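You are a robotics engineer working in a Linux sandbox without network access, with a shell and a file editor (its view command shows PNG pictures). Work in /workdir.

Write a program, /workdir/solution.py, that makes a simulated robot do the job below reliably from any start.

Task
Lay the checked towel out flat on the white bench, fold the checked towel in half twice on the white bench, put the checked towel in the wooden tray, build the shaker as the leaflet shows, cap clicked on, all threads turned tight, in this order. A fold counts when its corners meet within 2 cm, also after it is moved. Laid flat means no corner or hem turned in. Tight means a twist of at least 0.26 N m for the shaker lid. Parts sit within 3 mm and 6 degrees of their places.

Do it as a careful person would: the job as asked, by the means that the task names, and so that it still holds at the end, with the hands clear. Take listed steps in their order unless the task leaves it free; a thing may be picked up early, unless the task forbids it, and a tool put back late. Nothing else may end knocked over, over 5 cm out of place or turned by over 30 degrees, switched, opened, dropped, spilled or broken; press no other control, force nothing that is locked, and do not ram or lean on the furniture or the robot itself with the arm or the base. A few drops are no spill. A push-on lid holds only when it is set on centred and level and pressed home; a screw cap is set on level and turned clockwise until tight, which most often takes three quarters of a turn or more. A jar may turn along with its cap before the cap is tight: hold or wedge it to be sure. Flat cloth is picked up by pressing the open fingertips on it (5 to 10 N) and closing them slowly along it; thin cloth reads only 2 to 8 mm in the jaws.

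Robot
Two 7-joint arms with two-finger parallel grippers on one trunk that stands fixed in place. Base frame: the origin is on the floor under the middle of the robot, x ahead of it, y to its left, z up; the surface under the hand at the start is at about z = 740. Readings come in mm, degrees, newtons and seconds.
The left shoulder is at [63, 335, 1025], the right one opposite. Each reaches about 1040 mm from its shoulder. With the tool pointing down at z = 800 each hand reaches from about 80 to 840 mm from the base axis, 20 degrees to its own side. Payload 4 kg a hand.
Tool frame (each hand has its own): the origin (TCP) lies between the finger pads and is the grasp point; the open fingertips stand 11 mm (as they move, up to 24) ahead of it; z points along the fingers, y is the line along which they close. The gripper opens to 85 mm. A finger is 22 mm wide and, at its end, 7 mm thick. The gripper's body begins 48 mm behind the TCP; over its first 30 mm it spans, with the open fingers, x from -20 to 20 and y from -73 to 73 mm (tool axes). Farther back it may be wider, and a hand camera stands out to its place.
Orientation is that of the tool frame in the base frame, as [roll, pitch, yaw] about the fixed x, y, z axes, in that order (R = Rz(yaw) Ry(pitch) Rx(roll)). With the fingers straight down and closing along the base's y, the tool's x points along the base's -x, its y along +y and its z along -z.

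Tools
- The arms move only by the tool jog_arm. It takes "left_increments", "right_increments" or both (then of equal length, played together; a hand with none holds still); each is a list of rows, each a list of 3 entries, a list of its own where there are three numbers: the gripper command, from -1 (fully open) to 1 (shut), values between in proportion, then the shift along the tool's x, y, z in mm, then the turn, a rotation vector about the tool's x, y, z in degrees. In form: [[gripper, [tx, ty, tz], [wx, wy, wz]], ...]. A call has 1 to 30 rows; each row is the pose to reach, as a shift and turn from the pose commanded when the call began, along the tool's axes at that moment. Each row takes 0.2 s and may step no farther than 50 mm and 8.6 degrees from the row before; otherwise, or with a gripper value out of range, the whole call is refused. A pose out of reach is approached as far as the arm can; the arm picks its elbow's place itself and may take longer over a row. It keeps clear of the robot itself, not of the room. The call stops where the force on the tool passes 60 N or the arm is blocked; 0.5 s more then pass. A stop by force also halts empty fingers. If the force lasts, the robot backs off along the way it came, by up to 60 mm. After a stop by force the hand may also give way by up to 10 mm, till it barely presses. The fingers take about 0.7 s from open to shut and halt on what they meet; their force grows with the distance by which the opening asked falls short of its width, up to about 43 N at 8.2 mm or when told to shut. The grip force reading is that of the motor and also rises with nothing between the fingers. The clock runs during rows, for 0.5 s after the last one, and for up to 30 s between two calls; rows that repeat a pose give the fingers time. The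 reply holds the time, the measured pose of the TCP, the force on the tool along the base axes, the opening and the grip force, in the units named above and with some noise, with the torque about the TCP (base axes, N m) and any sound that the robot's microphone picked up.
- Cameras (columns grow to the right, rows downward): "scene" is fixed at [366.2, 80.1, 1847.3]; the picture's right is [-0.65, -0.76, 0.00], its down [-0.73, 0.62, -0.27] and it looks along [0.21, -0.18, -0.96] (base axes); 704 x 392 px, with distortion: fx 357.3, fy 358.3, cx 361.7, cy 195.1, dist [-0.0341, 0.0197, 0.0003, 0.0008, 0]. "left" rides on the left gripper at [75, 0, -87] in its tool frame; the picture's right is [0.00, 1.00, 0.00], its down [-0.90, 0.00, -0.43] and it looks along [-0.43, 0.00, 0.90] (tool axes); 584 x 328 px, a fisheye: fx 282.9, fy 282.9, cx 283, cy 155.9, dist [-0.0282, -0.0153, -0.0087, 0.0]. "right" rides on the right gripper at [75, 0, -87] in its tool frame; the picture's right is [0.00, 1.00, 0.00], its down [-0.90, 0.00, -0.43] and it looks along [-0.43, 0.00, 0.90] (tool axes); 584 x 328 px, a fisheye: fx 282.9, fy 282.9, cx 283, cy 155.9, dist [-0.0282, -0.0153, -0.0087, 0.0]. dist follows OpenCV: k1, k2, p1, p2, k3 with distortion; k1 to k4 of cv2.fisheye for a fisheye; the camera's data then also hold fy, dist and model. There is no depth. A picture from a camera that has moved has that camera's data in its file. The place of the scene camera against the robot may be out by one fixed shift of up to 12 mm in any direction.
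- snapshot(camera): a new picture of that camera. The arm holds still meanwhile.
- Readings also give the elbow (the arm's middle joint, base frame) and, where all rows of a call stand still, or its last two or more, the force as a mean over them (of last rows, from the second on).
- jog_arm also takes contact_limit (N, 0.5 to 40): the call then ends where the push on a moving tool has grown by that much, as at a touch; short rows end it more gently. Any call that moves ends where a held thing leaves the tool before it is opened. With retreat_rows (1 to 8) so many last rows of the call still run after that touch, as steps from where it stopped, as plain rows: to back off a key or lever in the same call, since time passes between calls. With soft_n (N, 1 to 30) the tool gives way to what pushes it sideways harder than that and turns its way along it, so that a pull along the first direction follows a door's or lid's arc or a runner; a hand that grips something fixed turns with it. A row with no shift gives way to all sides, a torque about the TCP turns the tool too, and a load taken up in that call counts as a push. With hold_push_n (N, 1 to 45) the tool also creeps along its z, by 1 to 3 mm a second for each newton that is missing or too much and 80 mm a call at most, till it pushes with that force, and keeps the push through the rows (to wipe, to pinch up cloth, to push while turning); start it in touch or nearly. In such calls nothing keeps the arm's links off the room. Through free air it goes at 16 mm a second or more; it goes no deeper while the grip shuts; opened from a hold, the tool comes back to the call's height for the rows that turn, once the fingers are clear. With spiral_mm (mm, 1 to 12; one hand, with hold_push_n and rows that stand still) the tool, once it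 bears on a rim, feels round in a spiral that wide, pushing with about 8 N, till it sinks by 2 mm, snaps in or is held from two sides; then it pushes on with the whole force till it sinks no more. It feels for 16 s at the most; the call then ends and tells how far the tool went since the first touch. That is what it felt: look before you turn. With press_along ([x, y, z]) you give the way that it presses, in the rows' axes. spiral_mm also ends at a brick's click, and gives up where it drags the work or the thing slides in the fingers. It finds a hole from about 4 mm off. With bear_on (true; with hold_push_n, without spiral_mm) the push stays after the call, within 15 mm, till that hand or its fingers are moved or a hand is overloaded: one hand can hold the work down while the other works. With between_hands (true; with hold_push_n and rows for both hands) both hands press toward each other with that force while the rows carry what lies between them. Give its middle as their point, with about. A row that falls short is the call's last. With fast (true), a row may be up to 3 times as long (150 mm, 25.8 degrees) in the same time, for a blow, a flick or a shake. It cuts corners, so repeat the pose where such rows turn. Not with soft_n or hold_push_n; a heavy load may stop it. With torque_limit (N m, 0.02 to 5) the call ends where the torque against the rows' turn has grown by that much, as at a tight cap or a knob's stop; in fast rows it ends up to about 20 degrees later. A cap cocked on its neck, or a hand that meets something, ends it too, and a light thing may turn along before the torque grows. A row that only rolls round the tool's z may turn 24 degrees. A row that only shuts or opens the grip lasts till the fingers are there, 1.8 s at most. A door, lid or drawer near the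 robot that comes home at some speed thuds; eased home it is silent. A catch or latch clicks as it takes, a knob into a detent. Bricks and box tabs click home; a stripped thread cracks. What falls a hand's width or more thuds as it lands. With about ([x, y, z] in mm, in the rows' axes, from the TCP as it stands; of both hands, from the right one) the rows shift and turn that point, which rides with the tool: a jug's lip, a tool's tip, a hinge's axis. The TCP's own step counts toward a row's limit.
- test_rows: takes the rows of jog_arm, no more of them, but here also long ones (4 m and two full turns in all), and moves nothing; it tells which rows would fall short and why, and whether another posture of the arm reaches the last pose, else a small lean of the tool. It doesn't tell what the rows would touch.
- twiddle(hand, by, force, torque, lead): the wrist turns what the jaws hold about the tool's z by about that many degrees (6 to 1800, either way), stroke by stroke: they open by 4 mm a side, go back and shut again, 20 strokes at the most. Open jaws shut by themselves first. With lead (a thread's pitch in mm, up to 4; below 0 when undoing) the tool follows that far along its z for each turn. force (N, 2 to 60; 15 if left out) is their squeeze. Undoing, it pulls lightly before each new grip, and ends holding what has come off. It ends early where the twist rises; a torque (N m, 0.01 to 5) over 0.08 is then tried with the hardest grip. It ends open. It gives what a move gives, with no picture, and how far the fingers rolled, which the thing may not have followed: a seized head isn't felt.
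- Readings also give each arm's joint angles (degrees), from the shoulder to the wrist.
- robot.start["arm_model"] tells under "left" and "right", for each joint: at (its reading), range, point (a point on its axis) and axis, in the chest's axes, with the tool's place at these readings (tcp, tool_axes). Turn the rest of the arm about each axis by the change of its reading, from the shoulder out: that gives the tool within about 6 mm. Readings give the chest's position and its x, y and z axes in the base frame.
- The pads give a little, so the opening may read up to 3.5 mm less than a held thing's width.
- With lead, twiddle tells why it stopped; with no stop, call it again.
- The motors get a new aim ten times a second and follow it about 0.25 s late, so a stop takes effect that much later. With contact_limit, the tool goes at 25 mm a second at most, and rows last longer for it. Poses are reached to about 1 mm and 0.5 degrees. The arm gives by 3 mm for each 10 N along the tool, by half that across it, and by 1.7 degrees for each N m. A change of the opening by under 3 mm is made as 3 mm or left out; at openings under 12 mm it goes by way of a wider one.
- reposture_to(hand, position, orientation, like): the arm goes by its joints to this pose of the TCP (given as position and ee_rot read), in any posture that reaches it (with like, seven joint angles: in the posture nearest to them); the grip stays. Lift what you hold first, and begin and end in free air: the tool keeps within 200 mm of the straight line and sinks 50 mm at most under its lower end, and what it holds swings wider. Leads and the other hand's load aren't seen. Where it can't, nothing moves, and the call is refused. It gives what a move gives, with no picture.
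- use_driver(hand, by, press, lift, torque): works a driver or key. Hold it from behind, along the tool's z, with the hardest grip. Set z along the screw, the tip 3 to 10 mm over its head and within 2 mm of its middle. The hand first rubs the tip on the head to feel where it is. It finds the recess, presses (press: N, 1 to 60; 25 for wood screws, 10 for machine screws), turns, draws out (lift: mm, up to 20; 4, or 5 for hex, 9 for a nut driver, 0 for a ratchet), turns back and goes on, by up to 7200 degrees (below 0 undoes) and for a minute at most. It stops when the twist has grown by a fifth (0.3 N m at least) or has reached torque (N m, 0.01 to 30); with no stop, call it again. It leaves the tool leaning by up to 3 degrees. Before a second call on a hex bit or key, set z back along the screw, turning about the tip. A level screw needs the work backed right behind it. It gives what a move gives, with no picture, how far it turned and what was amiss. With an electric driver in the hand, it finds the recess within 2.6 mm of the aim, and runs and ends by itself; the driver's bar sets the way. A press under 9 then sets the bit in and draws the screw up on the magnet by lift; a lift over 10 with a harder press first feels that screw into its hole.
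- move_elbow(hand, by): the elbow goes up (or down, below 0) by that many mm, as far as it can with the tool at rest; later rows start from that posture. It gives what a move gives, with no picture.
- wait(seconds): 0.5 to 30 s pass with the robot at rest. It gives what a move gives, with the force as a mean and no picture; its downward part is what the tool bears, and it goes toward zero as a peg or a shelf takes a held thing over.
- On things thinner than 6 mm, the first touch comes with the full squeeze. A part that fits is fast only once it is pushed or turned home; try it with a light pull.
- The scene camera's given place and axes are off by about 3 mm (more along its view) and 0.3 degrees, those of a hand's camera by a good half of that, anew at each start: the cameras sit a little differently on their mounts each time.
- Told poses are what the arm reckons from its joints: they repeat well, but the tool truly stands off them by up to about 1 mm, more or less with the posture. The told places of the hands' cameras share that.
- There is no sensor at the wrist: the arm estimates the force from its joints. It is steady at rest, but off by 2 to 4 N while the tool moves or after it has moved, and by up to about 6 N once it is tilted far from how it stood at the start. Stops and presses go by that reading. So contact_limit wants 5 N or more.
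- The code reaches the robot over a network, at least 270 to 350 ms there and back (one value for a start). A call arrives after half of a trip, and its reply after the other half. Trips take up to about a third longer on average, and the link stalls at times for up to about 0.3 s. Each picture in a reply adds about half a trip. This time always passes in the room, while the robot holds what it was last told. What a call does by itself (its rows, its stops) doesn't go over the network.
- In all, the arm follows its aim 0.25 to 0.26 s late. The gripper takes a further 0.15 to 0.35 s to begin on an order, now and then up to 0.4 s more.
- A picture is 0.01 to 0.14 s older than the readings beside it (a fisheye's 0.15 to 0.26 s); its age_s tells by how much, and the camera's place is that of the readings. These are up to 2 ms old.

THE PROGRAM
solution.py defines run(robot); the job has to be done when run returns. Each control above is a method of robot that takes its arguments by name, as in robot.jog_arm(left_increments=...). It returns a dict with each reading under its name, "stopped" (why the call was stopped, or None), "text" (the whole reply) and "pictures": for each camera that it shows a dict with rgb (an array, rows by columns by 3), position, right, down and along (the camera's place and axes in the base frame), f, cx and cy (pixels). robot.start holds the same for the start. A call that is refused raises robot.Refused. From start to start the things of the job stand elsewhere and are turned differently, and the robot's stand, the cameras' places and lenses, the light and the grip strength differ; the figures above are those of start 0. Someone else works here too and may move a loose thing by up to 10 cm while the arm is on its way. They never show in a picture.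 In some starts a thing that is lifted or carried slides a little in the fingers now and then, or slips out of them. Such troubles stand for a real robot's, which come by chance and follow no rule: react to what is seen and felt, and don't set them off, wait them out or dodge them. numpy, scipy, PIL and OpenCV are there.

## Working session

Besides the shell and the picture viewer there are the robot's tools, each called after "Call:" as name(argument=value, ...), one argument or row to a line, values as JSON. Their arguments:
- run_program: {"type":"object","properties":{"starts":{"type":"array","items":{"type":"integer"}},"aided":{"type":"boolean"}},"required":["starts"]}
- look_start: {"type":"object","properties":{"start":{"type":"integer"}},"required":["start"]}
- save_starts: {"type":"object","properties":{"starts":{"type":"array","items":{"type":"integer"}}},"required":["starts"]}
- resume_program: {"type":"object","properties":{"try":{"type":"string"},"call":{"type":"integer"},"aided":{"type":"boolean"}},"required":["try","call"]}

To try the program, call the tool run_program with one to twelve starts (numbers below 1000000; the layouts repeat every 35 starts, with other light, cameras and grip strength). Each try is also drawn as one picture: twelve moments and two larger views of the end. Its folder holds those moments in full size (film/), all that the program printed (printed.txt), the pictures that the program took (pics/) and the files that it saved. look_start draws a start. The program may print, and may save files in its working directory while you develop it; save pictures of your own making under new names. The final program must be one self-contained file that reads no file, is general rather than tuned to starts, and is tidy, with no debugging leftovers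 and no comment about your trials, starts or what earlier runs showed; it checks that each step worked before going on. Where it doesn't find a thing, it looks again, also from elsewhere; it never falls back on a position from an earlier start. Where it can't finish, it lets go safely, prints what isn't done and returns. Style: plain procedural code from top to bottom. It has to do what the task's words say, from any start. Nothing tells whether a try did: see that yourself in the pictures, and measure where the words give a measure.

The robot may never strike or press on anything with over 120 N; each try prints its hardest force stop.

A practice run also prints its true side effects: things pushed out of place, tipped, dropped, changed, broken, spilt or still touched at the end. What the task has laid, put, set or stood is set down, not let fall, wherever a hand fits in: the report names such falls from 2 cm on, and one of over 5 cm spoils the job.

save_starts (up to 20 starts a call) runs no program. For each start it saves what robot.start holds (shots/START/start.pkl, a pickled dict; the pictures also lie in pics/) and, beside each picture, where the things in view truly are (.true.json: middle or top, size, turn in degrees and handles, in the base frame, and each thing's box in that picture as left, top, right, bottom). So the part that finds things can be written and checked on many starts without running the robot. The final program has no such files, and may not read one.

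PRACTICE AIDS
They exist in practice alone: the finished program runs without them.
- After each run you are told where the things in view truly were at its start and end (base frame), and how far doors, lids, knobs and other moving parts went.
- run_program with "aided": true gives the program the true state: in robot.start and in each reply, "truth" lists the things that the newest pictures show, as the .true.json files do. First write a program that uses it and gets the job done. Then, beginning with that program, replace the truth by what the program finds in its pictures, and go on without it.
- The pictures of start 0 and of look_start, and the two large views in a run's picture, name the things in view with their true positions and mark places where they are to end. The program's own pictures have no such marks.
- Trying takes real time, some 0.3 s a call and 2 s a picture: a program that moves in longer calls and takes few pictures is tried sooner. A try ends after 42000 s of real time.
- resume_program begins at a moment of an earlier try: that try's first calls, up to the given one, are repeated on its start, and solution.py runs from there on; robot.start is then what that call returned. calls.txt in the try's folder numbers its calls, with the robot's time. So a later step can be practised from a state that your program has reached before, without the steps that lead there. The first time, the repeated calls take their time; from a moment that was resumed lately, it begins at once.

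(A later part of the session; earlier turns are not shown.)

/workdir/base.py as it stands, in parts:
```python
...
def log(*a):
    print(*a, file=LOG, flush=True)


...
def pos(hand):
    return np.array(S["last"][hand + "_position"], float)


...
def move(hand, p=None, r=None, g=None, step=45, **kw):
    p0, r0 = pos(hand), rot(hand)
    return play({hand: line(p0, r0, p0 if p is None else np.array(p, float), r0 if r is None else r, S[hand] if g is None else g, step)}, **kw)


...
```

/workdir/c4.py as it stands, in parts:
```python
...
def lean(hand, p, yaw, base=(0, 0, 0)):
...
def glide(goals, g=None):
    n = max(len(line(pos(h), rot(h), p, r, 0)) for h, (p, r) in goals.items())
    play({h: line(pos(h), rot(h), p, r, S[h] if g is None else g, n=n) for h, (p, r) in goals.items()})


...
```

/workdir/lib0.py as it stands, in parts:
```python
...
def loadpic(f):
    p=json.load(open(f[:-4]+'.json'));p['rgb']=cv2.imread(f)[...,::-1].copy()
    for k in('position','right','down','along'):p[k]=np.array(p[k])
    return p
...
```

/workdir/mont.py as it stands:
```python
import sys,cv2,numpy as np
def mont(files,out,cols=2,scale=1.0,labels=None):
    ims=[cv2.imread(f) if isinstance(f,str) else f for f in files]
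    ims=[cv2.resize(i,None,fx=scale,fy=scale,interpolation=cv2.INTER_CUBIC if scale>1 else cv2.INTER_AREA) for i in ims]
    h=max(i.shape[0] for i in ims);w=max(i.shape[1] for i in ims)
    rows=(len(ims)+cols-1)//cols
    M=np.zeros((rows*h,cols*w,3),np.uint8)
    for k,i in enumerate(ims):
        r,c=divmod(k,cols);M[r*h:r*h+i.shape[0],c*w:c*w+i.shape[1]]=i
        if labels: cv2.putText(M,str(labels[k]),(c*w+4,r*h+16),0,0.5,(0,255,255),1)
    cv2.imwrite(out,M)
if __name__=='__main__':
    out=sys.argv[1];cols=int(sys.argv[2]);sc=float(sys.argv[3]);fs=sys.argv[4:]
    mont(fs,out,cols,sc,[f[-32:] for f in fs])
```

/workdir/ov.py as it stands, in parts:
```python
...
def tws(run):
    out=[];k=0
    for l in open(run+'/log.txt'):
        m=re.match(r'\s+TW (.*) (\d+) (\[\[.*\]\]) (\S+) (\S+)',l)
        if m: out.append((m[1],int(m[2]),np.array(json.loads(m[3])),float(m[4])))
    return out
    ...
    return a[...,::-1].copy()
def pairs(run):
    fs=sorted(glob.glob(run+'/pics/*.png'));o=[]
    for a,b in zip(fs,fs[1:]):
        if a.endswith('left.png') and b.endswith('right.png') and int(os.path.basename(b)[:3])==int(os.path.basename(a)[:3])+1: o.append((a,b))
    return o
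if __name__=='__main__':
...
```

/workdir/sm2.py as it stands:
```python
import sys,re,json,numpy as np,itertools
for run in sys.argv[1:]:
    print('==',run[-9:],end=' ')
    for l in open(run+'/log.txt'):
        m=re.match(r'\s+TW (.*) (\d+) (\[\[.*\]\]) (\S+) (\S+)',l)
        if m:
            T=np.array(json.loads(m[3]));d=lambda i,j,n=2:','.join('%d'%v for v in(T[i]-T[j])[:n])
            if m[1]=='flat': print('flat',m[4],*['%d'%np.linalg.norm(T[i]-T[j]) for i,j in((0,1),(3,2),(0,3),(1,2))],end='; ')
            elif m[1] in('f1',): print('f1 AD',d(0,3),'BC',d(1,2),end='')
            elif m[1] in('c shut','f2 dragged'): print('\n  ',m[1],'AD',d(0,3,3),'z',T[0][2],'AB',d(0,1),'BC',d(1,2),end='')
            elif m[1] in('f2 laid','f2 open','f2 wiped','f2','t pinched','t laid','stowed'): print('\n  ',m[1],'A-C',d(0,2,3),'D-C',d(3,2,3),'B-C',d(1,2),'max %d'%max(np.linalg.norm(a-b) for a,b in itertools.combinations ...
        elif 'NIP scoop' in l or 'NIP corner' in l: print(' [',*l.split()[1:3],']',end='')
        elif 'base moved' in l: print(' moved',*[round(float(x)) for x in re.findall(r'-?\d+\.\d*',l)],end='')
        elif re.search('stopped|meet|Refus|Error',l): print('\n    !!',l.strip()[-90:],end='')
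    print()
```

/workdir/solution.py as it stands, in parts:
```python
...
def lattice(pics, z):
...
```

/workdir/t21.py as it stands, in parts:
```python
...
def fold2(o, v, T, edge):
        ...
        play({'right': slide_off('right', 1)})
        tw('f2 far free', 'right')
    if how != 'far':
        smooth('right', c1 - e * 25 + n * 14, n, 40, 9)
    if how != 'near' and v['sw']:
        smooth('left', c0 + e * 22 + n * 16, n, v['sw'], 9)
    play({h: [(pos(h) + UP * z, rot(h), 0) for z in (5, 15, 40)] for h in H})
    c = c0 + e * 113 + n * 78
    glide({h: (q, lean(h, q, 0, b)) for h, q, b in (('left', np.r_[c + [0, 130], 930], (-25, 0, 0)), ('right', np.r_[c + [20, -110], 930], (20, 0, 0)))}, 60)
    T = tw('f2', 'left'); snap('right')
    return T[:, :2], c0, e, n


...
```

```bash
cd /workdir; cat > /tmp/lat.py <<'E'
import sys,glob,os;sys.path.insert(0,'/workdir');os.chdir('/tmp/w')
import importlib.util,numpy as np,pickle
sp=importlib.util.spec_from_file_location('m','/workdir/solution.py');m=importlib.util.module_from_spec(sp);sp.loader.exec_module(m)
import ov
from lib0 import *
out={}
for run in sorted(glob.glob('/workdir/runs/02[3456]_start*')):
    T=[t for t in ov.tws(run) if t[0] in('start','l1','flat','f1')];P=dict(zip([t[0] for t in T],zip(T,ov.pairs(run))))
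    if 'flat' not in P: continue
    t,(a,b)=P['flat']
    L=m.lattice([loadpic(a),loadpic(b)],742);I=np.array(list(L));out[run]=(L,t)
    rows=[int((I[:,0]==i).sum()) for i in range(I[:,0].min(),I[:,0].max()+1)];cols=[int((I[:,1]==j).sum()) for j in range(I[:,1].min(),I[:,1].max()+1)]
    mid=t[2][:,0].mean();ri=[np.mean([L[k][0] for k in L if k[0]==i]) for i in range(I[:,0].min(),I[:,0].max()+1)]
    k=int(np.argmin(np.abs(np.array(ri)-mid)))
    print(run[-11:],t[3],len(L),'rows',''.join(map(str,rows)),'cols',cols,'mid from far',len(rows)-1-k,'%.0f'%(mid-ri[k]),'far hem %.0f %.0f'%(t[2][0,0]-ri[-1],t[2][1,0]-ri[-1]))
pickle.dump(out,open('/tmp/lat.pkl','wb'))
E
python /tmp/lat.py
```

```text
/023_start0 1.0 91 rows 988888888891 cols [12, 11, 11, 11, 11, 11, 11, 11, 2] mid from far 6 7 far hem -3 -2
/023_start1 0.98 81 rows 18888888888 cols [11, 10, 10, 10, 10, 10, 10, 10] mid from far 5 10 far hem 35 33
023_start11 1.0 47 rows 788888 cols [6, 6, 6, 6, 6, 6, 6, 5] mid from far 1 9 far hem 186 204
023_start12 0.95 80 rows 8888888888 cols [10, 10, 10, 10, 10, 10, 10, 10] mid from far 4 -18 far hem 41 33
023_start16 1.0 85 rows 288888888892 cols [11, 11, 11, 11, 10, 10, 10, 10, 1] mid from far 6 11 far hem 3 1
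/023_start2 1.0 94 rows 8788888889851 cols [11, 12, 12, 12, 13, 12, 11, 10, 1] mid from far 7 7 far hem -26 -35
023_start20 0.97 83 rows 297888888881 cols [11, 10, 10, 10, 10, 11, 11, 9, 1] mid from far 6 13 far hem 2 -8
023_start24 1.0 85 rows 487888888891 cols [11, 11, 10, 10, 10, 12, 11, 9, 1] mid from far 6 5 far hem 4 -14
023_start27 1.0 47 rows 788888 cols [6, 6, 6, 6, 6, 6, 6, 5] mid from far 0 -16 far hem 215 198
/023_start5 1.0 47 rows 888887 cols [5, 6, 6, 6, 6, 6, 6, 6] mid from far 0 -15 far hem 219 204
/023_start7 1.0 90 rows 888888888891 cols [11, 11, 12, 11, 11, 11, 11, 11, 1] mid from far 6 6 far hem -3 1
/023_start9 0.99 47 rows 788888 cols [6, 6, 6, 6, 6, 6, 6, 5] mid from far 1 -6 far hem 176 184
/024_start0 1.0 91 rows 988888888891 cols [1, 12, 11, 11, 11, 11, 11, 11, 11, 1] mid from far 6 7 far hem -5 -1
/024_start1 1.0 83 rows 38888888888 cols [11, 11, 11, 10, 10, 10, 10, 10] mid from far 5 8 far hem 34 27
024_start11 1.0 89 rows 98888888888 cols [11, 11, 11, 11, 11, 11, 11, 11, 1] mid from far 5 7 far hem 32 39
024_start12 0.97 81 rows 88888888881 cols [10, 10, 10, 10, 10, 10, 11, 10] mid from far 6 18 far hem 2 7
024_start17 1.0 94 rows 29888888888821 cols [1, 13, 11, 11, 11, 11, 12, 11, 11, 2] mid from far 7 8 far hem -31 -41
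/024_start2 1.0 91 rows 878888888884 cols [12, 12, 12, 11, 11, 12, 11, 10] mid from far 6 3 far hem 7 -8
024_start20 0.98 81 rows 88888888881 cols [11, 10, 10, 10, 10, 10, 10, 10] mid from far 6 13 far hem 3 -3
024_start24 0.99 85 rows 48888888889 cols [11, 11, 11, 10, 10, 10, 11, 10, 1] mid from far 5 5 far hem 42 19
024_start27 1.0 28 rows 666451 cols [6, 5, 5, 4, 5, 3] mid from far 0 31 far hem 261 247
/024_start5 1.0 48 rows 1788888 cols [6, 6, 7, 6, 6, 6, 6, 5] mid from far 0 40 far hem 267 262
/024_start7 1.0 90 rows 988888888881 cols [1, 11, 12, 11, 11, 11, 11, 11, 11] mid from far 6 4 far hem -10 -8
/024_start9 0.97 83 rows 98888888882 cols [10, 10, 10, 10, 10, 10, 11, 11, 1] mid from far 6 17 far hem -1 0
/025_start0 0.96 88 rows 78888888898 cols [11, 11, 11, 11, 11, 11, 11, 10, 1] mid from far 5 3 far hem 33 16
/025_start1 0.99 83 rows 38888888888 cols [11, 11, 11, 10, 10, 10, 10, 10] mid from far 5 8 far hem 34 35
025_start11 1.0 89 rows 888888888881 cols [11, 11, 11, 11, 11, 12, 11, 11] mid from far 6 4 far hem -9 -1
025_start12 0.98 41 rows 188888 cols [6, 5, 5, 5, 5, 5, 5, 5] mid from far 0 16 far hem 228 237
025_start14 1.0 87 rows 78888888888 cols [11, 11, 11, 11, 11, 11, 11, 10] mid from far 5 -2 far hem 30 2
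025_start17 1.0 91 rows 18888888888811 cols [13, 11, 11, 11, 11, 12, 11, 11] mid from far 7 9 far hem -33 -40
/025_start2 0.96 41 rows 188888 cols [5, 5, 5, 5, 5, 5, 6, 5] mid from far 0 67 far hem 273 281
025_start20 1.0 85 rows 398888888881 cols [11, 12, 11, 10, 10, 10, 10, 10, 1] mid from far 6 10 far hem 2 -0
025_start24 0.99 83 rows 28888888889 cols [11, 10, 10, 10, 10, 10, 11, 10, 1] mid from far 5 9 far hem 43 30
025_start27 1.0 42 rows 288888 cols [6, 5, 5, 5, 6, 5, 5, 5] mid from far 0 50 far hem 280 277
/025_start7 1.0 89 rows 88888888889 cols [11, 11, 11, 11, 11, 11, 11, 11, 1] mid from far 5 7 far hem 34 34
/025_start9 0.98 84 rows 98888888883 cols [11, 10, 10, 10, 10, 10, 11, 11, 1] mid from far 6 12 far hem 0 -15
/026_start0 1.0 90 rows 888888888981 cols [11, 12, 11, 11, 11, 11, 11, 11, 1] mid from far 6 5 far hem 9 -8
/026_start1 1.0 41 rows 188888 cols [5, 5, 5, 5, 6, 5, 5, 5] mid from far 0 15 far hem 241 234
026_start11 1.0 92 rows 988888888883 cols [12, 11, 12, 11, 11, 12, 11, 11, 1] mid from far 6 7 far hem 1 6
026_start12 0.94 81 rows 9888888888 cols [1, 10, 10, 10, 10, 10, 10, 10, 10] mid from far 4 -18 far hem 36 33
026_start14 1.0 88 rows 88888888888 cols [11, 11, 11, 11, 11, 11, 11, 11] mid from far 5 4 far hem 36 19
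026_start17 1.0 41 rows 278888 cols [5, 5, 5, 5, 6, 6, 5, 4] mid from far 0 42 far hem 270 268
/026_start2 1.0 86 rows 87888888788 cols [11, 11, 11, 11, 11, 11, 11, 9] mid from far 5 7 far hem 41 35
026_start20 0.99 84 rows 188888888883 cols [1, 1, 11, 10, 10, 10, 10, 10, 11, 10] mid from far 6 12 far hem 6 -3
026_start27 1.0 91 rows 988888888882 cols [11, 12, 12, 11, 11, 11, 11, 11, 1] mid from far 6 8 far hem 4 4
/026_start7 0.97 88 rows 87888888898 cols [11, 11, 11, 11, 11, 11, 11, 10, 1] mid from far 5 -6 far hem 6 9
/026_start9 0.98 85 rows 88888888885 cols [1, 1, 11, 11, 10, 10, 10, 10, 11, 10] mid from far 6 14 far hem -3 2
```

```bash
cd /workdir; python - <<'E'
s=open('t21.py').read()
s=s.replace("""    glide({h: (q, lean(h, q, 0, b)) for h, q, b in (('left', np.r_[c + [0, 130], 930], (-25, 0, 0)), ('right', np.r_[c + [20, -110], 930], (20, 0, 0)))}, 60)
""","""    for h, q, b in (('left', np.r_[c + [0, 130], 930], (-25, 0, 0)), ('right', np.r_[c + [20, -110], 930], (20, 0, 0))):
        if h == 'left': move(h, pos(h) + [0, 130, 50])
        move(h, q, lean(h, q, 0, b), 60)
""").replace("back=75","back=85")
open('t21.py','w').write(s)
s=open('ov.py').read()
s=s.replace("def pairs(run):","""def pairs(run):
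    fs=sorted(glob.glob(run+'/pics/*.png'))[3:]
    names=[l for l in open(run+'/log.txt') if ' snap ' in l or l.strip().startswith(('TW','AT '))]
    return [(fs[i-1],fs[i]) for i,l in enumerate(names) if re.match(r'TW (start|l1|flat|f1) \\d+ ',l.strip())]
def pairs0(run):""")
open('ov.py','w').write(s)
E
cat base.py which.py see.py c4.py t21.py > solution.py; for a in "0 0" "20 20" "27 27" "1 1" "9 9"; do set -- $a; echo $a; python mock.py runs/024_start$1 $2 2>&1 | tail -12; done; ls runs/024_start27/pics | head -30 | tr '\n' ' '
```

```text
0 0
  CLOSE 18 ['<module>67', 'main733', 'fold2692', 'move145', 'play129']
  CLOSE 11 ['<module>67', 'main733', 'stow705', 'under_grip577', 'play129']
  CLOSE 17 ['<module>67', 'main733', 'stow705', 'under_grip579', 'play129']
ok t 193
20 20
  CLOSE 13 ['<module>67', 'main733', 'fold2692', 'move145', 'play129']
  CLOSE 11 ['<module>67', 'main733', 'stow705', 'under_grip577', 'play129']
  CLOSE 17 ['<module>67', 'main733', 'stow705', 'under_grip579', 'play129']
ok t 204
27 27
  CLOSE 22 ['<module>67', 'main733', 'fold2692', 'move145', 'play129']
  CLOSE 14 ['<module>67', 'main733', 'stow705', 'under_grip577', 'play129']
  CLOSE 20 ['<module>67', 'main733', 'stow705', 'under_grip579', 'play129']
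ok t 194
1 1
  CLOSE 21 ['<module>67', 'main733', 'fold2692', 'move145', 'play129']
  CLOSE 5 ['<module>67', 'main733', 'stow705', 'under_grip577', 'play129']
  CLOSE 11 ['<module>67', 'main733', 'stow705', 'under_grip579', 'play129']
ok t 193
9 9
  CLOSE 18 ['<module>67', 'main733', 'fold2692', 'move145', 'play129']
  CLOSE 11 ['<module>67', 'main733', 'stow705', 'under_grip577', 'play129']
  CLOSE 18 ['<module>67', 'main733', 'stow705', 'under_grip579', 'play129']
ok t 197
000_left.json 000_left.png 000_right.json 000_right.png 000_scene.json 000_scene.png 005_left.json 005_left.png 006_right.json 006_right.png 020_left.json 020_left.png 022_right.json 022_right.png 028_right.json 028_right.png 038_left.json 038_left.png 039_right.json 039_right.png 054_left.json 054_left.png 056_right.json 056_right.png 062_left.json 062_left.png 066_left.json 066_left.png 077_right.json 077_right.png 
```

Call:
run_program(
  starts=[0,9,24,1,12,27,14,20,11,17,16,22],
  aided=true,
)

```text
start 0: the program ran to its end; ended at 104 s after 42 calls; force stops 0; side effects: none; picture: runs/028_start0/film.png
truly, at the start (base frame, mm): checked towel middle [554.0, -120.0, 743.0], its own corners [[347.0, 43.0, 744.0], [586.0, -129.0, 743.0], [723.0, -298.0, 741.0], [488.0, -103.0, 742.0]], 57% lying open; white bench top [680.0, 210.0, 740.0], turned -90.0 degrees; linen tray top [576.0, 215.0, 746.0], turned -75.0 degrees; shaker bottle middle [656.0, -438.0, 823.0], turned -16.0 degrees; wire mixing ball middle [441.0, -326.0, 768.0], turned -88.0 degrees; strainer middle [531.0, -323.0, 767.0], turned -88.0 degrees; carry ring middle [533.0, -407.0, 752.0], turned -88.0 degrees; shaker lid middle [409.0, -460.0, 764.0], turned -154.0 degrees; spout cap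 middle [663.0, -356.0, 758.0], turned 114.0 degrees; grey draining board middle [533.0, -365.0, 746.0], turned -88.0 degrees; wooden tray middle [576.0, 215.0, 752.0], turned -75.0 degrees
truly, at the end (base frame, mm): checked towel middle [434.0, -128.0, 742.0], its own corners [[304.0, 16.0, 727.0], [351.0, -293.0, 742.0], [356.0, -300.0, 744.0], [304.0, 8.0, 732.0]], 52% lying open; white bench top [680.0, 210.0, 740.0], turned -90.0 degrees; linen tray top [576.0, 215.0, 746.0], turned -75.0 degrees; shaker bottle middle [656.0, -438.0, 823.0], turned -16.0 degrees; wire mixing ball middle [441.0, -326.0, 768.0], turned -88.0 degrees; strainer middle [531.0, -323.0, 767.0], turned -88.0 degrees; carry ring middle [533.0, -407.0, 752.0], turned -88.0 degrees; shaker lid middle [409.0, -460.0, 764.0], turned -154.0 degrees; spout cap middle [663.0, -356.0, 758.0], turned 114.0 degrees; grey draining board middle [533.0, -365.0, 746.0], turned -88.0 degrees; wooden tray middle [576.0, 215.0, 752.0], turned -75.0 degrees; shaker leaflet middle [896.0, -166.0, 873.0], turned -96.0 degrees
EXC Refused: it found no way there; nothing moved

start 9: the program ran to its end; ended at 107 s after 43 calls; force stops 0; side effects: none; picture: runs/028_start9/film.png
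truly, at the start (base frame, mm): checked towel middle [504.0, -220.0, 743.0], its own corners [[297.0, -57.0, 744.0], [536.0, -229.0, 743.0], [673.0, -398.0, 741.0], [438.0, -203.0, 742.0]], 57% lying open; white bench top [630.0, 110.0, 740.0], turned -90.0 degrees; linen tray top [483.0, 143.0, 746.0], turned -94.0 degrees; shaker bottle middle [601.0, -507.0, 823.0], turned 33.0 degrees; wire mixing ball middle [379.0, -415.0, 768.0], turned -90.0 degrees; strainer middle [469.0, -415.0, 767.0], turned -90.0 degrees; carry ring middle [468.0, -499.0, 752.0], turned -90.0 degrees; shaker lid middle [371.0, -499.0, 767.0], turned -90.0 degrees; spout cap middle [554.0, -415.0, 758.0], turned -90.0 degrees; wooden tray middle [483.0, 143.0, 752.0], turned -94.0 degrees; grey draining board middle [469.0, -457.0, 746.0], turned -90.0 degrees; shaker leaflet middle [805.0, -263.0, 873.0], turned -89.0 degrees
truly, at the end (base frame, mm): checked towel middle [375.0, -206.0, 742.0], its own corners [[255.0, -48.0, 722.0], [281.0, -353.0, 752.0], [303.0, -380.0, 741.0], [256.0, -77.0, 727.0]], 54% lying open; white bench top [630.0, 110.0, 740.0], turned -90.0 degrees; linen tray top [483.0, 143.0, 746.0], turned -94.0 degrees; shaker bottle middle [601.0, -508.0, 823.0], turned 33.0 degrees; wire mixing ball middle [379.0, -416.0, 768.0], turned -90.0 degrees; strainer middle [469.0, -416.0, 767.0], turned -90.0 degrees; carry ring middle [468.0, -500.0, 752.0], turned -90.0 degrees; shaker lid middle [371.0, -500.0, 767.0], turned -90.0 degrees; spout cap middle [554.0, -416.0, 758.0], turned -90.0 degrees; grey draining board middle [469.0, -458.0, 746.0], turned -90.0 degrees; wooden tray middle [483.0, 143.0, 752.0], turned -94.0 degrees; shaker leaflet middle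 [805.0, -263.0, 873.0], turned -89.0 degrees
EXC Refused: it found no way there; nothing moved

start 24: the program ran to its end; ended at 129 s after 46 calls; force stops 0; side effects: none; picture: runs/028_start24/film.png
truly, at the start (base frame, mm): checked towel middle [504.0, -170.0, 743.0], its own corners [[297.0, -7.0, 744.0], [536.0, -179.0, 743.0], [673.0, -348.0, 741.0], [438.0, -153.0, 742.0]], 57% lying open; white bench top [630.0, 160.0, 740.0], turned -90.0 degrees; linen tray top [548.0, 128.0, 746.0], turned -99.0 degrees; shaker bottle middle [550.0, -448.0, 823.0], turned -90.0 degrees; wire mixing ball middle [370.0, -368.0, 768.0], turned -90.0 degrees; strainer middle [647.0, -388.0, 759.0], turned 102.0 degrees; carry ring middle [467.0, -454.0, 752.0], turned 167.0 degrees; shaker lid middle [375.0, -457.0, 767.0], turned -180.0 degrees; spout cap middle [680.0, -467.0, 750.0], turned -64.0 degrees; wooden tray middle [548.0, 128.0, 752.0], turned -99.0 degrees; grey draining board middle [460.0, -410.0, 746.0], turned -90.0 degrees
truly, at the end (base frame, mm): checked towel middle [384.0, -174.0, 742.0], its own corners [[250.0, -32.0, 730.0], [301.0, -332.0, 746.0], [305.0, -347.0, 750.0], [251.0, -39.0, 732.0]], 52% lying open; white bench top [630.0, 160.0, 740.0], turned -90.0 degrees; linen tray top [548.0, 128.0, 746.0], turned -99.0 degrees; shaker bottle middle [550.0, -451.0, 823.0], turned -90.0 degrees; wire mixing ball middle [370.0, -370.0, 768.0], turned -90.0 degrees; strainer middle [647.0, -388.0, 759.0], turned 102.0 degrees; carry ring middle [467.0, -456.0, 752.0], turned 167.0 degrees; shaker lid middle [375.0, -459.0, 767.0], turned 180.0 degrees; spout cap middle [680.0, -467.0, 750.0], turned -64.0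 degrees; grey draining board middle [460.0, -412.0, 746.0], turned -90.0 degrees; wooden tray middle [548.0, 128.0, 752.0], turned -99.0 degrees; shaker leaflet middle [832.0, -263.0, 873.0], turned -85.0 degrees
EXC Refused: it found no way there; nothing moved

start 1: the program ran to its end; ended at 107 s after 42 calls; force stops 0; side effects: none; picture: runs/028_start1/film.png
truly, at the start (base frame, mm): checked towel middle [604.0, -120.0, 743.0], its own corners [[397.0, 43.0, 744.0], [636.0, -129.0, 743.0], [773.0, -298.0, 741.0], [538.0, -103.0, 742.0]], 57% lying open; white bench top [730.0, 210.0, 740.0], turned -90.0 degrees; linen tray top [607.0, 223.0, 746.0], turned -98.0 degrees; shaker bottle middle [650.0, -398.0, 823.0], turned -90.0 degrees; wire mixing ball middle [470.0, -318.0, 768.0], turned -90.0 degrees; strainer middle [560.0, -318.0, 767.0], turned -90.0 degrees; carry ring middle [558.0, -402.0, 752.0], turned -90.0 degrees; shaker lid middle [446.0, -442.0, 765.0], turned -126.0 degrees; spout cap middle [748.0, -433.0, 750.0], turned 161.0 degrees; grey draining board middle [560.0, -360.0, 746.0], turned -90.0 degrees
truly, at the end (base frame, mm): checked towel middle [489.0, -115.0, 742.0], its own corners [[352.0, 23.0, 733.0], [414.0, -274.0, 750.0], [412.0, -280.0, 743.0], [352.0, 14.0, 735.0]], 52% lying open; white bench top [730.0, 210.0, 740.0], turned -90.0 degrees; linen tray top [607.0, 223.0, 746.0], turned -98.0 degrees; shaker bottle middle [650.0, -398.0, 823.0], turned -90.0 degrees; wire mixing ball middle [470.0, -318.0, 768.0], turned -90.0 degrees; strainer middle [560.0, -318.0, 767.0], turned -90.0 degrees; carry ring middle [558.0, -402.0, 752.0], turned -90.0 degrees; shaker lid middle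 [446.0, -442.0, 765.0], turned -126.0 degrees; spout cap middle [748.0, -433.0, 750.0], turned 161.0 degrees; grey draining board middle [560.0, -360.0, 746.0], turned -90.0 degrees; wooden tray middle [607.0, 223.0, 752.0], turned -98.0 degrees; shaker leaflet middle [938.0, -220.0, 873.0], turned -84.0 degrees
EXC Refused: it found no way there; nothing moved

start 12: the program ran to its end; ended at 103 s after 42 calls; force stops 0; side effects: none; picture: runs/028_start12/film.png
truly, at the start (base frame, mm): checked towel middle [554.0, -120.0, 743.0], its own corners [[347.0, 43.0, 744.0], [586.0, -129.0, 743.0], [723.0, -298.0, 741.0], [488.0, -103.0, 742.0]], 57% lying open; white bench top [680.0, 210.0, 740.0], turned -90.0 degrees; linen tray top [601.0, 196.0, 746.0], turned -94.0 degrees; shaker bottle middle [692.0, -368.0, 815.0], turned -129.0 degrees; wire mixing ball middle [430.0, -367.0, 767.0], turned 108.0 degrees; strainer middle [517.0, -321.0, 767.0], turned -87.0 degrees; carry ring middle [567.0, -411.0, 752.0], turned 131.0 degrees; shaker lid middle [422.0, -444.0, 767.0], turned -91.0 degrees; spout cap middle [346.0, -375.0, 750.0], turned 140.0 degrees; grey draining board middle [519.0, -363.0, 746.0], turned -87.0 degrees; wooden tray middle [601.0, 196.0, 752.0], turned -94.0 degrees
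truly, at the end (base frame, mm): checked towel middle [434.0, -115.0, 742.0], its own corners [[300.0, 28.0, 730.0], [352.0, -281.0, 747.0], [354.0, -289.0, 748.0], [302.0, 21.0, 733.0]], 52% lying open; white bench top [680.0, 210.0, 740.0], turned -90.0 degrees; linen tray top [601.0, 196.0, 746.0], turned -94.0 degrees; shaker bottle middle [692.0, -368.0, 815.0], turned -129.0 degrees; wire mixing ball middle [430.0, -367.0, 767.0], turned 108.0 degrees; strainer middle [517.0, -321.0, 767.0], turned -87.0 degrees; carry ring middle [567.0, -411.0, 752.0], turned 131.0 degrees; shaker lid middle [422.0, -444.0, 767.0], turned -91.0 degrees; spout cap middle [346.0, -375.0, 750.0], turned 140.0 degrees; grey draining board middle [519.0, -363.0, 746.0], turned -87.0 degrees; wooden tray middle [601.0, 196.0, 752.0], turned -94.0 degrees; shaker leaflet middle [870.0, -174.0, 873.0], turned -83.0 degrees
EXC Refused: it found no way there; nothing moved

start 27: the program ran to its end; ended at 114 s after 43 calls; force stops 0; side effects: none; picture: runs/028_start27/film.png
truly, at the start (base frame, mm): checked towel middle [604.0, -70.0, 743.0], its own corners [[397.0, 93.0, 744.0], [636.0, -79.0, 743.0], [773.0, -248.0, 741.0], [538.0, -53.0, 742.0]], 57% lying open; white bench top [730.0, 260.0, 740.0], turned -90.0 degrees; linen tray top [641.0, 288.0, 746.0], turned -82.0 degrees; shaker bottle middle [646.0, -349.0, 823.0], turned -88.0 degrees; wire mixing ball middle [464.0, -275.0, 768.0], turned -88.0 degrees; strainer middle [554.0, -272.0, 767.0], turned -88.0 degrees; carry ring middle [555.0, -356.0, 752.0], turned -88.0 degrees; shaker lid middle [404.0, -348.0, 764.0], turned 65.0 degrees; spout cap middle [828.0, -358.0,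 750.0], turned -16.0 degrees; grey draining board middle [555.0, -314.0, 746.0], turned -88.0 degrees; wooden tray middle [641.0, 288.0, 752.0], turned -82.0 degrees
truly, at the end (base frame, mm): checked towel middle [490.0, -66.0, 742.0], its own corners [[350.0, 72.0, 732.0], [415.0, -233.0, 741.0], [414.0, -238.0, 741.0], [352.0, 64.0, 735.0]], 53% lying open; white bench top [730.0, 260.0, 740.0], turned -90.0 degrees; linen tray top [641.0, 288.0, 746.0], turned -82.0 degrees; shaker bottle middle [646.0, -349.0, 823.0], turned -88.0 degrees; wire mixing ball middle [464.0, -275.0, 768.0], turned -88.0 degrees; strainer middle [554.0, -272.0, 767.0], turned -88.0 degrees; carry ring middle [555.0, -356.0, 752.0], turned -88.0 degrees; shaker lid middle [404.0, -348.0, 764.0], turned 65.0 degrees; spout cap middle [828.0, -358.0, 750.0], turned -16.0 degrees; grey draining board middle [555.0, -314.0, 746.0], turned -88.0 degrees; wooden tray middle [641.0, 288.0, 752.0], turned -82.0 degrees; shaker leaflet middle [946.0, -87.0, 873.0], turned -92.0 degrees
EXC Refused: it found no way there; nothing moved

start 14: the program ran to its end; ended at 113 s after 42 calls; force stops 0; side effects: none; picture: runs/028_start14/film.png
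truly, at the start (base frame, mm): checked towel middle [504.0, -120.0, 743.0], its own corners [[297.0, 43.0, 744.0], [536.0, -129.0, 743.0], [673.0, -298.0, 741.0], [438.0, -103.0, 742.0]], 57% lying open; white bench top [630.0, 210.0, 740.0], turned -90.0 degrees; linen tray top [490.0, 222.0, 746.0], turned -84.0 degrees; shaker bottle middle [681.0, -453.0, 815.0], turned 141.0 degrees; wire mixing ball middle [370.0, -318.0, 768.0], turned -90.0 degrees; strainer middle [460.0, -318.0, 767.0], turned -90.0 degrees; carry ring middle [693.0, -360.0, 744.0], turned 85.0 degrees; shaker lid middle [309.0, -379.0, 764.0], turned -1.0 degrees; spout cap middle [363.0, -466.0, 750.0], turned 48.0 degrees; wooden tray middle [490.0, 222.0, 752.0], turned -84.0 degrees; grey draining board middle [460.0, -360.0, 746.0], turned -90.0 degrees
truly, at the end (base frame, mm): checked towel middle [383.0, -115.0, 742.0], its own corners [[253.0, 28.0, 726.0], [304.0, -274.0, 750.0], [304.0, -285.0, 747.0], [251.0, 19.0, 730.0]], 52% lying open; white bench top [630.0, 210.0, 740.0], turned -90.0 degrees; linen tray top [490.0, 222.0, 746.0], turned -84.0 degrees; shaker bottle middle [681.0, -453.0, 815.0], turned 141.0 degrees; wire mixing ball middle [371.0, -319.0, 768.0], turned -91.0 degrees; strainer middle [460.0, -320.0, 767.0], turned -90.0 degrees; carry ring middle [693.0, -360.0, 744.0], turned 85.0 degrees; shaker lid middle [309.0, -379.0, 764.0], turned -1.0 degrees; spout cap middle [363.0, -466.0, 750.0], turned 48.0 degrees; grey draining board middle [460.0, -362.0, 746.0], turned -91.0 degrees; wooden tray middle [490.0, 222.0, 752.0], turned -84.0 degrees
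EXC Refused: it found no way there; nothing moved

start 20: the program ran to its end; ended at 108 s after 42 calls; force stops 0; side effects: none; picture: runs/028_start20/film.png
truly, at the start (base frame, mm): checked towel middle [454.0, -170.0, 743.0], its own corners [[247.0, -7.0, 744.0], [486.0, -179.0, 743.0], [623.0, -348.0, 741.0], [388.0, -153.0, 742.0]], 57% lying open; white bench top [580.0, 160.0, 740.0], turned -90.0 degrees; linen tray top [465.0, 153.0, 746.0], turned -93.0 degrees; shaker bottle middle [637.0, -453.0, 815.0], turned 126.0 degrees; wire mixing ball middle [359.0, -403.0, 767.0], turned -75.0 degrees; strainer middle [398.0, -375.0, 767.0], turned -94.0 degrees; carry ring middle [390.0, -458.0, 752.0], turned -94.0 degrees; shaker lid middle [245.0, -492.0, 763.0], turned 131.0 degrees; spout cap middle [268.0, -394.0, 758.0], turned 14.0 degrees; grey draining board middle [395.0, -416.0, 746.0], turned -94.0 degrees; wooden tray middle [465.0, 153.0, 752.0], turned -93.0 degrees; shaker leaflet middle [762.0, -171.0, 873.0], turned -93.0 degrees
truly, at the end (base frame, mm): checked towel middle [340.0, -169.0, 742.0], its own corners [[203.0, -29.0, 731.0], [262.0, -325.0, 750.0], [265.0, -343.0, 754.0], [203.0, -38.0, 737.0]], 53% lying open; white bench top [580.0, 160.0, 740.0], turned -90.0 degrees; linen tray top [465.0, 153.0, 746.0], turned -93.0 degrees; shaker bottle middle [637.0, -453.0, 815.0], turned 126.0 degrees; wire mixing ball middle [359.0, -403.0, 767.0], turned -75.0 degrees; strainer middle [398.0, -375.0, 767.0], turned -94.0 degrees; carry ring middle [390.0, -458.0, 752.0], turned -94.0 degrees; shaker lid middle [245.0, -492.0, 763.0], turned 131.0 degrees; spout cap middle [268.0, -394.0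, 758.0], turned 14.0 degrees; grey draining board middle [395.0, -416.0, 746.0], turned -94.0 degrees; wooden tray middle [465.0, 153.0, 752.0], turned -93.0 degrees; shaker leaflet middle [762.0, -171.0, 873.0], turned -93.0 degrees
EXC Refused: it found no way there; nothing moved

start 11: the program ran to its end; ended at 125 s after 42 calls; force stops 0; side effects: none; picture: runs/028_start11/film.png
truly, at the start (base frame, mm): checked towel middle [504.0, -220.0, 743.0], its own corners [[297.0, -57.0, 744.0], [536.0, -229.0, 743.0], [673.0, -398.0, 741.0], [438.0, -203.0, 742.0]], 57% lying open; white bench top [630.0, 110.0, 740.0], turned -90.0 degrees; linen tray top [595.0, 62.0, 746.0], turned -88.0 degrees; shaker bottle middle [550.0, -451.0, 823.0], turned -75.0 degrees; wire mixing ball middle [338.0, -453.0, 767.0], turned 34.0 degrees; strainer middle [460.0, -418.0, 767.0], turned -90.0 degrees; carry ring middle [458.0, -502.0, 752.0], turned -90.0 degrees; shaker lid middle [343.0, -545.0, 764.0], turned 120.0 degrees; spout cap middle [663.0, -490.0, 750.0], turned 34.0 degrees; grey draining board middle [460.0, -460.0, 746.0], turned -90.0 degrees; wooden tray middle [595.0, 62.0, 752.0], turned -88.0 degrees
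truly, at the end (base frame, mm): checked towel middle [383.0, -253.0, 743.0], its own corners [[253.0, -107.0, 729.0], [302.0, -417.0, 741.0], [306.0, -428.0, 742.0], [251.0, -118.0, 733.0]], 53% lying open; white bench top [630.0, 110.0, 740.0], turned -90.0 degrees; linen tray top [595.0, 64.0, 746.0], turned -88.0 degrees; shaker bottle middle [570.0, -457.0, 823.0], turned -89.0 degrees; wire mixing ball middle [342.0, -452.0, 767.0], turned 35.0 degrees; strainer middle [466.0, -422.0, 772.0], turned -134.0 degrees; carry ring middle [468.0, -500.0, 752.0], turned -91.0 degrees; shaker lid middle [344.0, -545.0, 764.0], turned 116.0 degrees; spout cap middle [663.0, -490.0, 750.0], turned 34.0 degrees; grey draining board middle [470.0, -458.0, 746.0], turned -91.0 degrees; wooden tray middle [595.0, 64.0, 752.0], turned -88.0 degrees; shaker leaflet middle [830.0, -311.0, 873.0], turned -88.0 degrees
EXC Refused: it found no way there; nothing moved

start 17: the program ran to its end; ended at 108 s after 42 calls; force stops 0; side effects: none; picture: runs/028_start17/film.png
truly, at the start (base frame, mm): checked towel middle [454.0, -220.0, 743.0], its own corners [[247.0, -57.0, 744.0], [486.0, -229.0, 743.0], [623.0, -398.0, 741.0], [388.0, -203.0, 742.0]], 57% lying open; white bench top [580.0, 110.0, 740.0], turned -90.0 degrees; linen tray top [469.0, 131.0, 746.0], turned -78.0 degrees; shaker bottle middle [495.0, -505.0, 823.0], turned -90.0 degrees; wire mixing ball middle [315.0, -424.0, 768.0], turned -90.0 degrees; strainer middle [596.0, -502.0, 759.0], turned -90.0 degrees; carry ring middle [404.0, -509.0, 752.0], turned -90.0 degrees; shaker lid middle [307.0, -508.0, 767.0], turned -90.0 degrees; spout cap middle [628.0, -424.0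, 750.0], turned -145.0 degrees; grey draining board middle [405.0, -467.0, 746.0], turned -90.0 degrees; wooden tray middle [469.0, 131.0, 752.0], turned -78.0 degrees
truly, at the end (base frame, mm): checked towel middle [339.0, -217.0, 742.0], its own corners [[203.0, -78.0, 729.0], [262.0, -380.0, 749.0], [262.0, -387.0, 744.0], [202.0, -87.0, 733.0]], 52% lying open; white bench top [580.0, 110.0, 740.0], turned -90.0 degrees; linen tray top [469.0, 131.0, 746.0], turned -78.0 degrees; shaker bottle middle [495.0, -505.0, 823.0], turned -90.0 degrees; wire mixing ball middle [315.0, -424.0, 768.0], turned -90.0 degrees; strainer middle [596.0, -502.0, 759.0], turned -90.0 degrees; carry ring middle [404.0, -509.0, 752.0], turned -90.0 degrees; shaker lid middle [307.0, -508.0, 767.0], turned -90.0 degrees; spout cap middle [628.0, -424.0, 750.0], turned -145.0 degrees; grey draining board middle [405.0, -467.0, 746.0], turned -90.0 degrees; wooden tray middle [469.0, 131.0, 752.0], turned -78.0 degrees; shaker leaflet middle [785.0, -276.0, 873.0], turned -92.0 degrees
EXC Refused: it found no way there; nothing moved

start 16: the program ran to its end; ended at 121 s after 42 calls; force stops 0; side effects: none; picture: runs/028_start16/film.png
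truly, at the start (base frame, mm): checked towel middle [554.0, -170.0, 743.0], its own corners [[347.0, -7.0, 744.0], [586.0, -179.0, 743.0], [723.0, -348.0, 741.0], [488.0, -153.0, 742.0]], 57% lying open; white bench top [680.0, 160.0, 740.0], turned -90.0 degrees; linen tray top [559.0, 119.0, 746.0], turned -88.0 degrees; shaker bottle middle [635.0, -469.0, 823.0], turned -106.0 degrees; wire mixing ball middle [419.0, -368.0, 768.0], turned -89.0 degrees; strainer middle [509.0, -367.0, 767.0], turned -89.0 degrees; carry ring middle [509.0, -451.0, 752.0], turned -89.0 degrees; shaker lid middle [367.0, -493.0, 763.0], turned -11.0 degrees; spout cap middle [657.0, -406.0, 754.0], turned 91.0 degrees; grey draining board middle [510.0, -409.0, 746.0], turned -89.0 degrees; wooden tray middle [559.0, 119.0, 752.0], turned -88.0 degrees
truly, at the end (base frame, mm): checked towel middle [433.0, -192.0, 743.0], its own corners [[303.0, -48.0, 728.0], [353.0, -356.0, 741.0], [357.0, -365.0, 742.0], [301.0, -58.0, 738.0]], 52% lying open; white bench top [680.0, 160.0, 740.0], turned -90.0 degrees; linen tray top [559.0, 119.0, 746.0], turned -88.0 degrees; shaker bottle middle [635.0, -469.0, 823.0], turned -106.0 degrees; wire mixing ball middle [419.0, -368.0, 768.0], turned -89.0 degrees; strainer middle [509.0, -367.0, 767.0], turned -89.0 degrees; carry ring middle [509.0, -451.0, 752.0], turned -89.0 degrees; shaker lid middle [367.0, -493.0, 763.0], turned -11.0 degrees; spout cap middle [657.0, -407.0, 754.0], turned 91.0 degrees; grey draining board middle [510.0, -409.0, 746.0], turned -89.0 degrees; wooden tray middle [559.0, 119.0, 752.0], turned -88.0 degrees; shaker leaflet middle [863.0, -285.0, 873.0], turned -91.0 degrees
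EXC Refused: it found no way there; nothing moved

start 22: the program ran to its end; ended at 123 s after 43 calls; force stops 0; side effects: none; picture: runs/028_start22/film.png
truly, at the start (base frame, mm): checked towel middle [562.0, -138.0, 743.0], its own corners [[353.0, 22.0, 744.0], [594.0, -147.0, 743.0], [734.0, -314.0, 741.0], [496.0, -122.0, 742.0]], 58% lying open; white bench top [680.0, 160.0, 740.0], turned -90.0 degrees; linen tray top [575.0, 164.0, 746.0], turned -91.0 degrees; shaker bottle middle [600.0, -448.0, 823.0], turned -90.0 degrees; wire mixing ball middle [420.0, -368.0, 768.0], turned -90.0 degrees; strainer middle [705.0, -407.0, 759.0], turned 55.0 degrees; carry ring middle [508.0, -452.0, 752.0], turned -90.0 degrees; shaker lid middle [389.0, -451.0, 767.0], turned -157.0 degrees; spout cap middle [474.0, -383.0, 758.0], turned -126.0 degrees; grey draining board middle [510.0, -410.0, 746.0], turned -90.0 degrees
truly, at the end (base frame, mm): checked towel middle [435.0, -165.0, 742.0], its own corners [[302.0, -20.0, 733.0], [354.0, -326.0, 744.0], [355.0, -340.0, 750.0], [303.0, -31.0, 735.0]], 53% lying open; white bench top [680.0, 160.0, 740.0], turned -90.0 degrees; linen tray top [575.0, 164.0, 746.0], turned -91.0 degrees; shaker bottle middle [600.0, -448.0, 823.0], turned -90.0 degrees; wire mixing ball middle [420.0, -368.0, 768.0], turned -90.0 degrees; strainer middle [705.0, -407.0, 759.0], turned 55.0 degrees; carry ring middle [508.0, -452.0, 752.0], turned -90.0 degrees; shaker lid middle [389.0, -451.0, 767.0], turned -157.0 degrees; spout cap middle [474.0, -383.0, 758.0], turned -126.0 degrees; grey draining board middle [510.0, -410.0, 746.0], turned -90.0 degrees; wooden tray middle [575.0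, 164.0, 752.0], turned -91.0 degrees
EXC Refused: it found no way there; nothing moved
```

```bash
cd /workdir; tail -n 22 runs/028_start0/log.txt | cut -c1-260 | grep -v "^  " ; grep -h "repose\|>> ends" runs/028_start0/log.txt; grep -B1 -A1 "repose" runs/024_start0/log.txt | sed -E 's/ F .* q / q /' | cut -c1-150 | tail -12; python sm2.py runs/028_start* | grep ==
```

```text
Traceback (most recent call last):
Refused: it found no way there; nothing moved

repose left [ 19.  11.  -0.  88.  -0.  81. 101.] 0.0
repose right [ -8.  28.  -5.  83. -24.  72. 102.] 0.04
   >> ends [521.40880568  43.11849659] [ 574.76316647 -264.78665213] yl-RL -27.118496593440412 nr-RR [-221.26316647  -31.71334787]
repose right [ 28.  36.   0.  72.   0.  72. -28.] 0.0
    repose('right', q, lean('right', q, 0))
  File "solution.py", line 108, in repose
repose left [ 19.  11.  -0.  88.  -0.  81. 101.] 0.0
1 t 3.0 w8 l [429.5, 200.0, 1079.6] [-179.9, 0.2, -119.9] q [22, 11, 3, 88, 0, 81, 101] el [136, 305, 1438] 
repose right [ -8.  28.  -5.  83. -24.  72. 102.] 0.04
2 t 7.0 w19 r [550.4, -239.9, 999.4] [-179.9, -25.1, 90.1] q [-9, 29, -7, 83, -23, 72, 101] el [258, -368, 1394] 
--
42 t 105.6 w1000 r [521.1, -270.3, 999.6] [-179.7, -25.2, 89.7] q [-10, 25, -2, 88, -25, 72, 107] el [236, -368, 1405] 
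repose left [ 25.  24.  -0. 124. -52.  37.  21.] 0.0
43 t 109.8 w1010 l [333.5, 44.6, 867.9] [151.7, 5.1, -2.8] q [25, 24, 1, 125, -53, 37, 22] el [219, 261, 1408] 
--
   TW c shut 49 [[306, 37, 774], [314, -243, 696], [311, -251, 697], [304, 35, 771]] 0.45 774.0
repose right [ 19.  30.   0.  88.   0.  62. -19.] 0.0
50 t 127.6 w1192 r [521.2, -171.3, 930.0] [-179.8, -0.1, 0.1] q [19, 30, 0, 88, 0, 62, -18] el [261, -267, 1389] 
== 28_start0 flat 1.0 312 314 451 454; f1 AD 0,8 BC -5,7
== 28_start1 flat 0.99 298 315 451 445; f1 AD 0,9 BC 2,6
== 8_start11 flat 1.0 306 315 451 453; f1 AD 2,11 BC -4,11
== 8_start12 flat 0.96 305 314 421 438; f1 AD -2,7 BC -2,8
== 8_start14 flat 1.0 303 314 451 448; f1 AD 2,9 BC 0,11
== 8_start16 flat 1.0 310 312 453 440; f1 AD 2,10 BC -4,9
== 8_start17 flat 1.0 309 315 452 450; f1 AD 1,9 BC 0,7
== 8_start20 flat 1.0 313 314 446 447; f1 AD 0,9 BC -3,18
== 8_start22 flat 0.99 290 316 439 424; f1 AD -1,11 BC -1,14
== 8_start24 flat 1.0 305 316 454 438; f1 AD -1,7 BC -4,15
== 8_start27 flat 1.0 307 316 455 449; f1 AD -2,8 BC 1,5
== 28_start9 flat 0.97 297 314 436 438; f1 AD -1,29 BC -22,27
```

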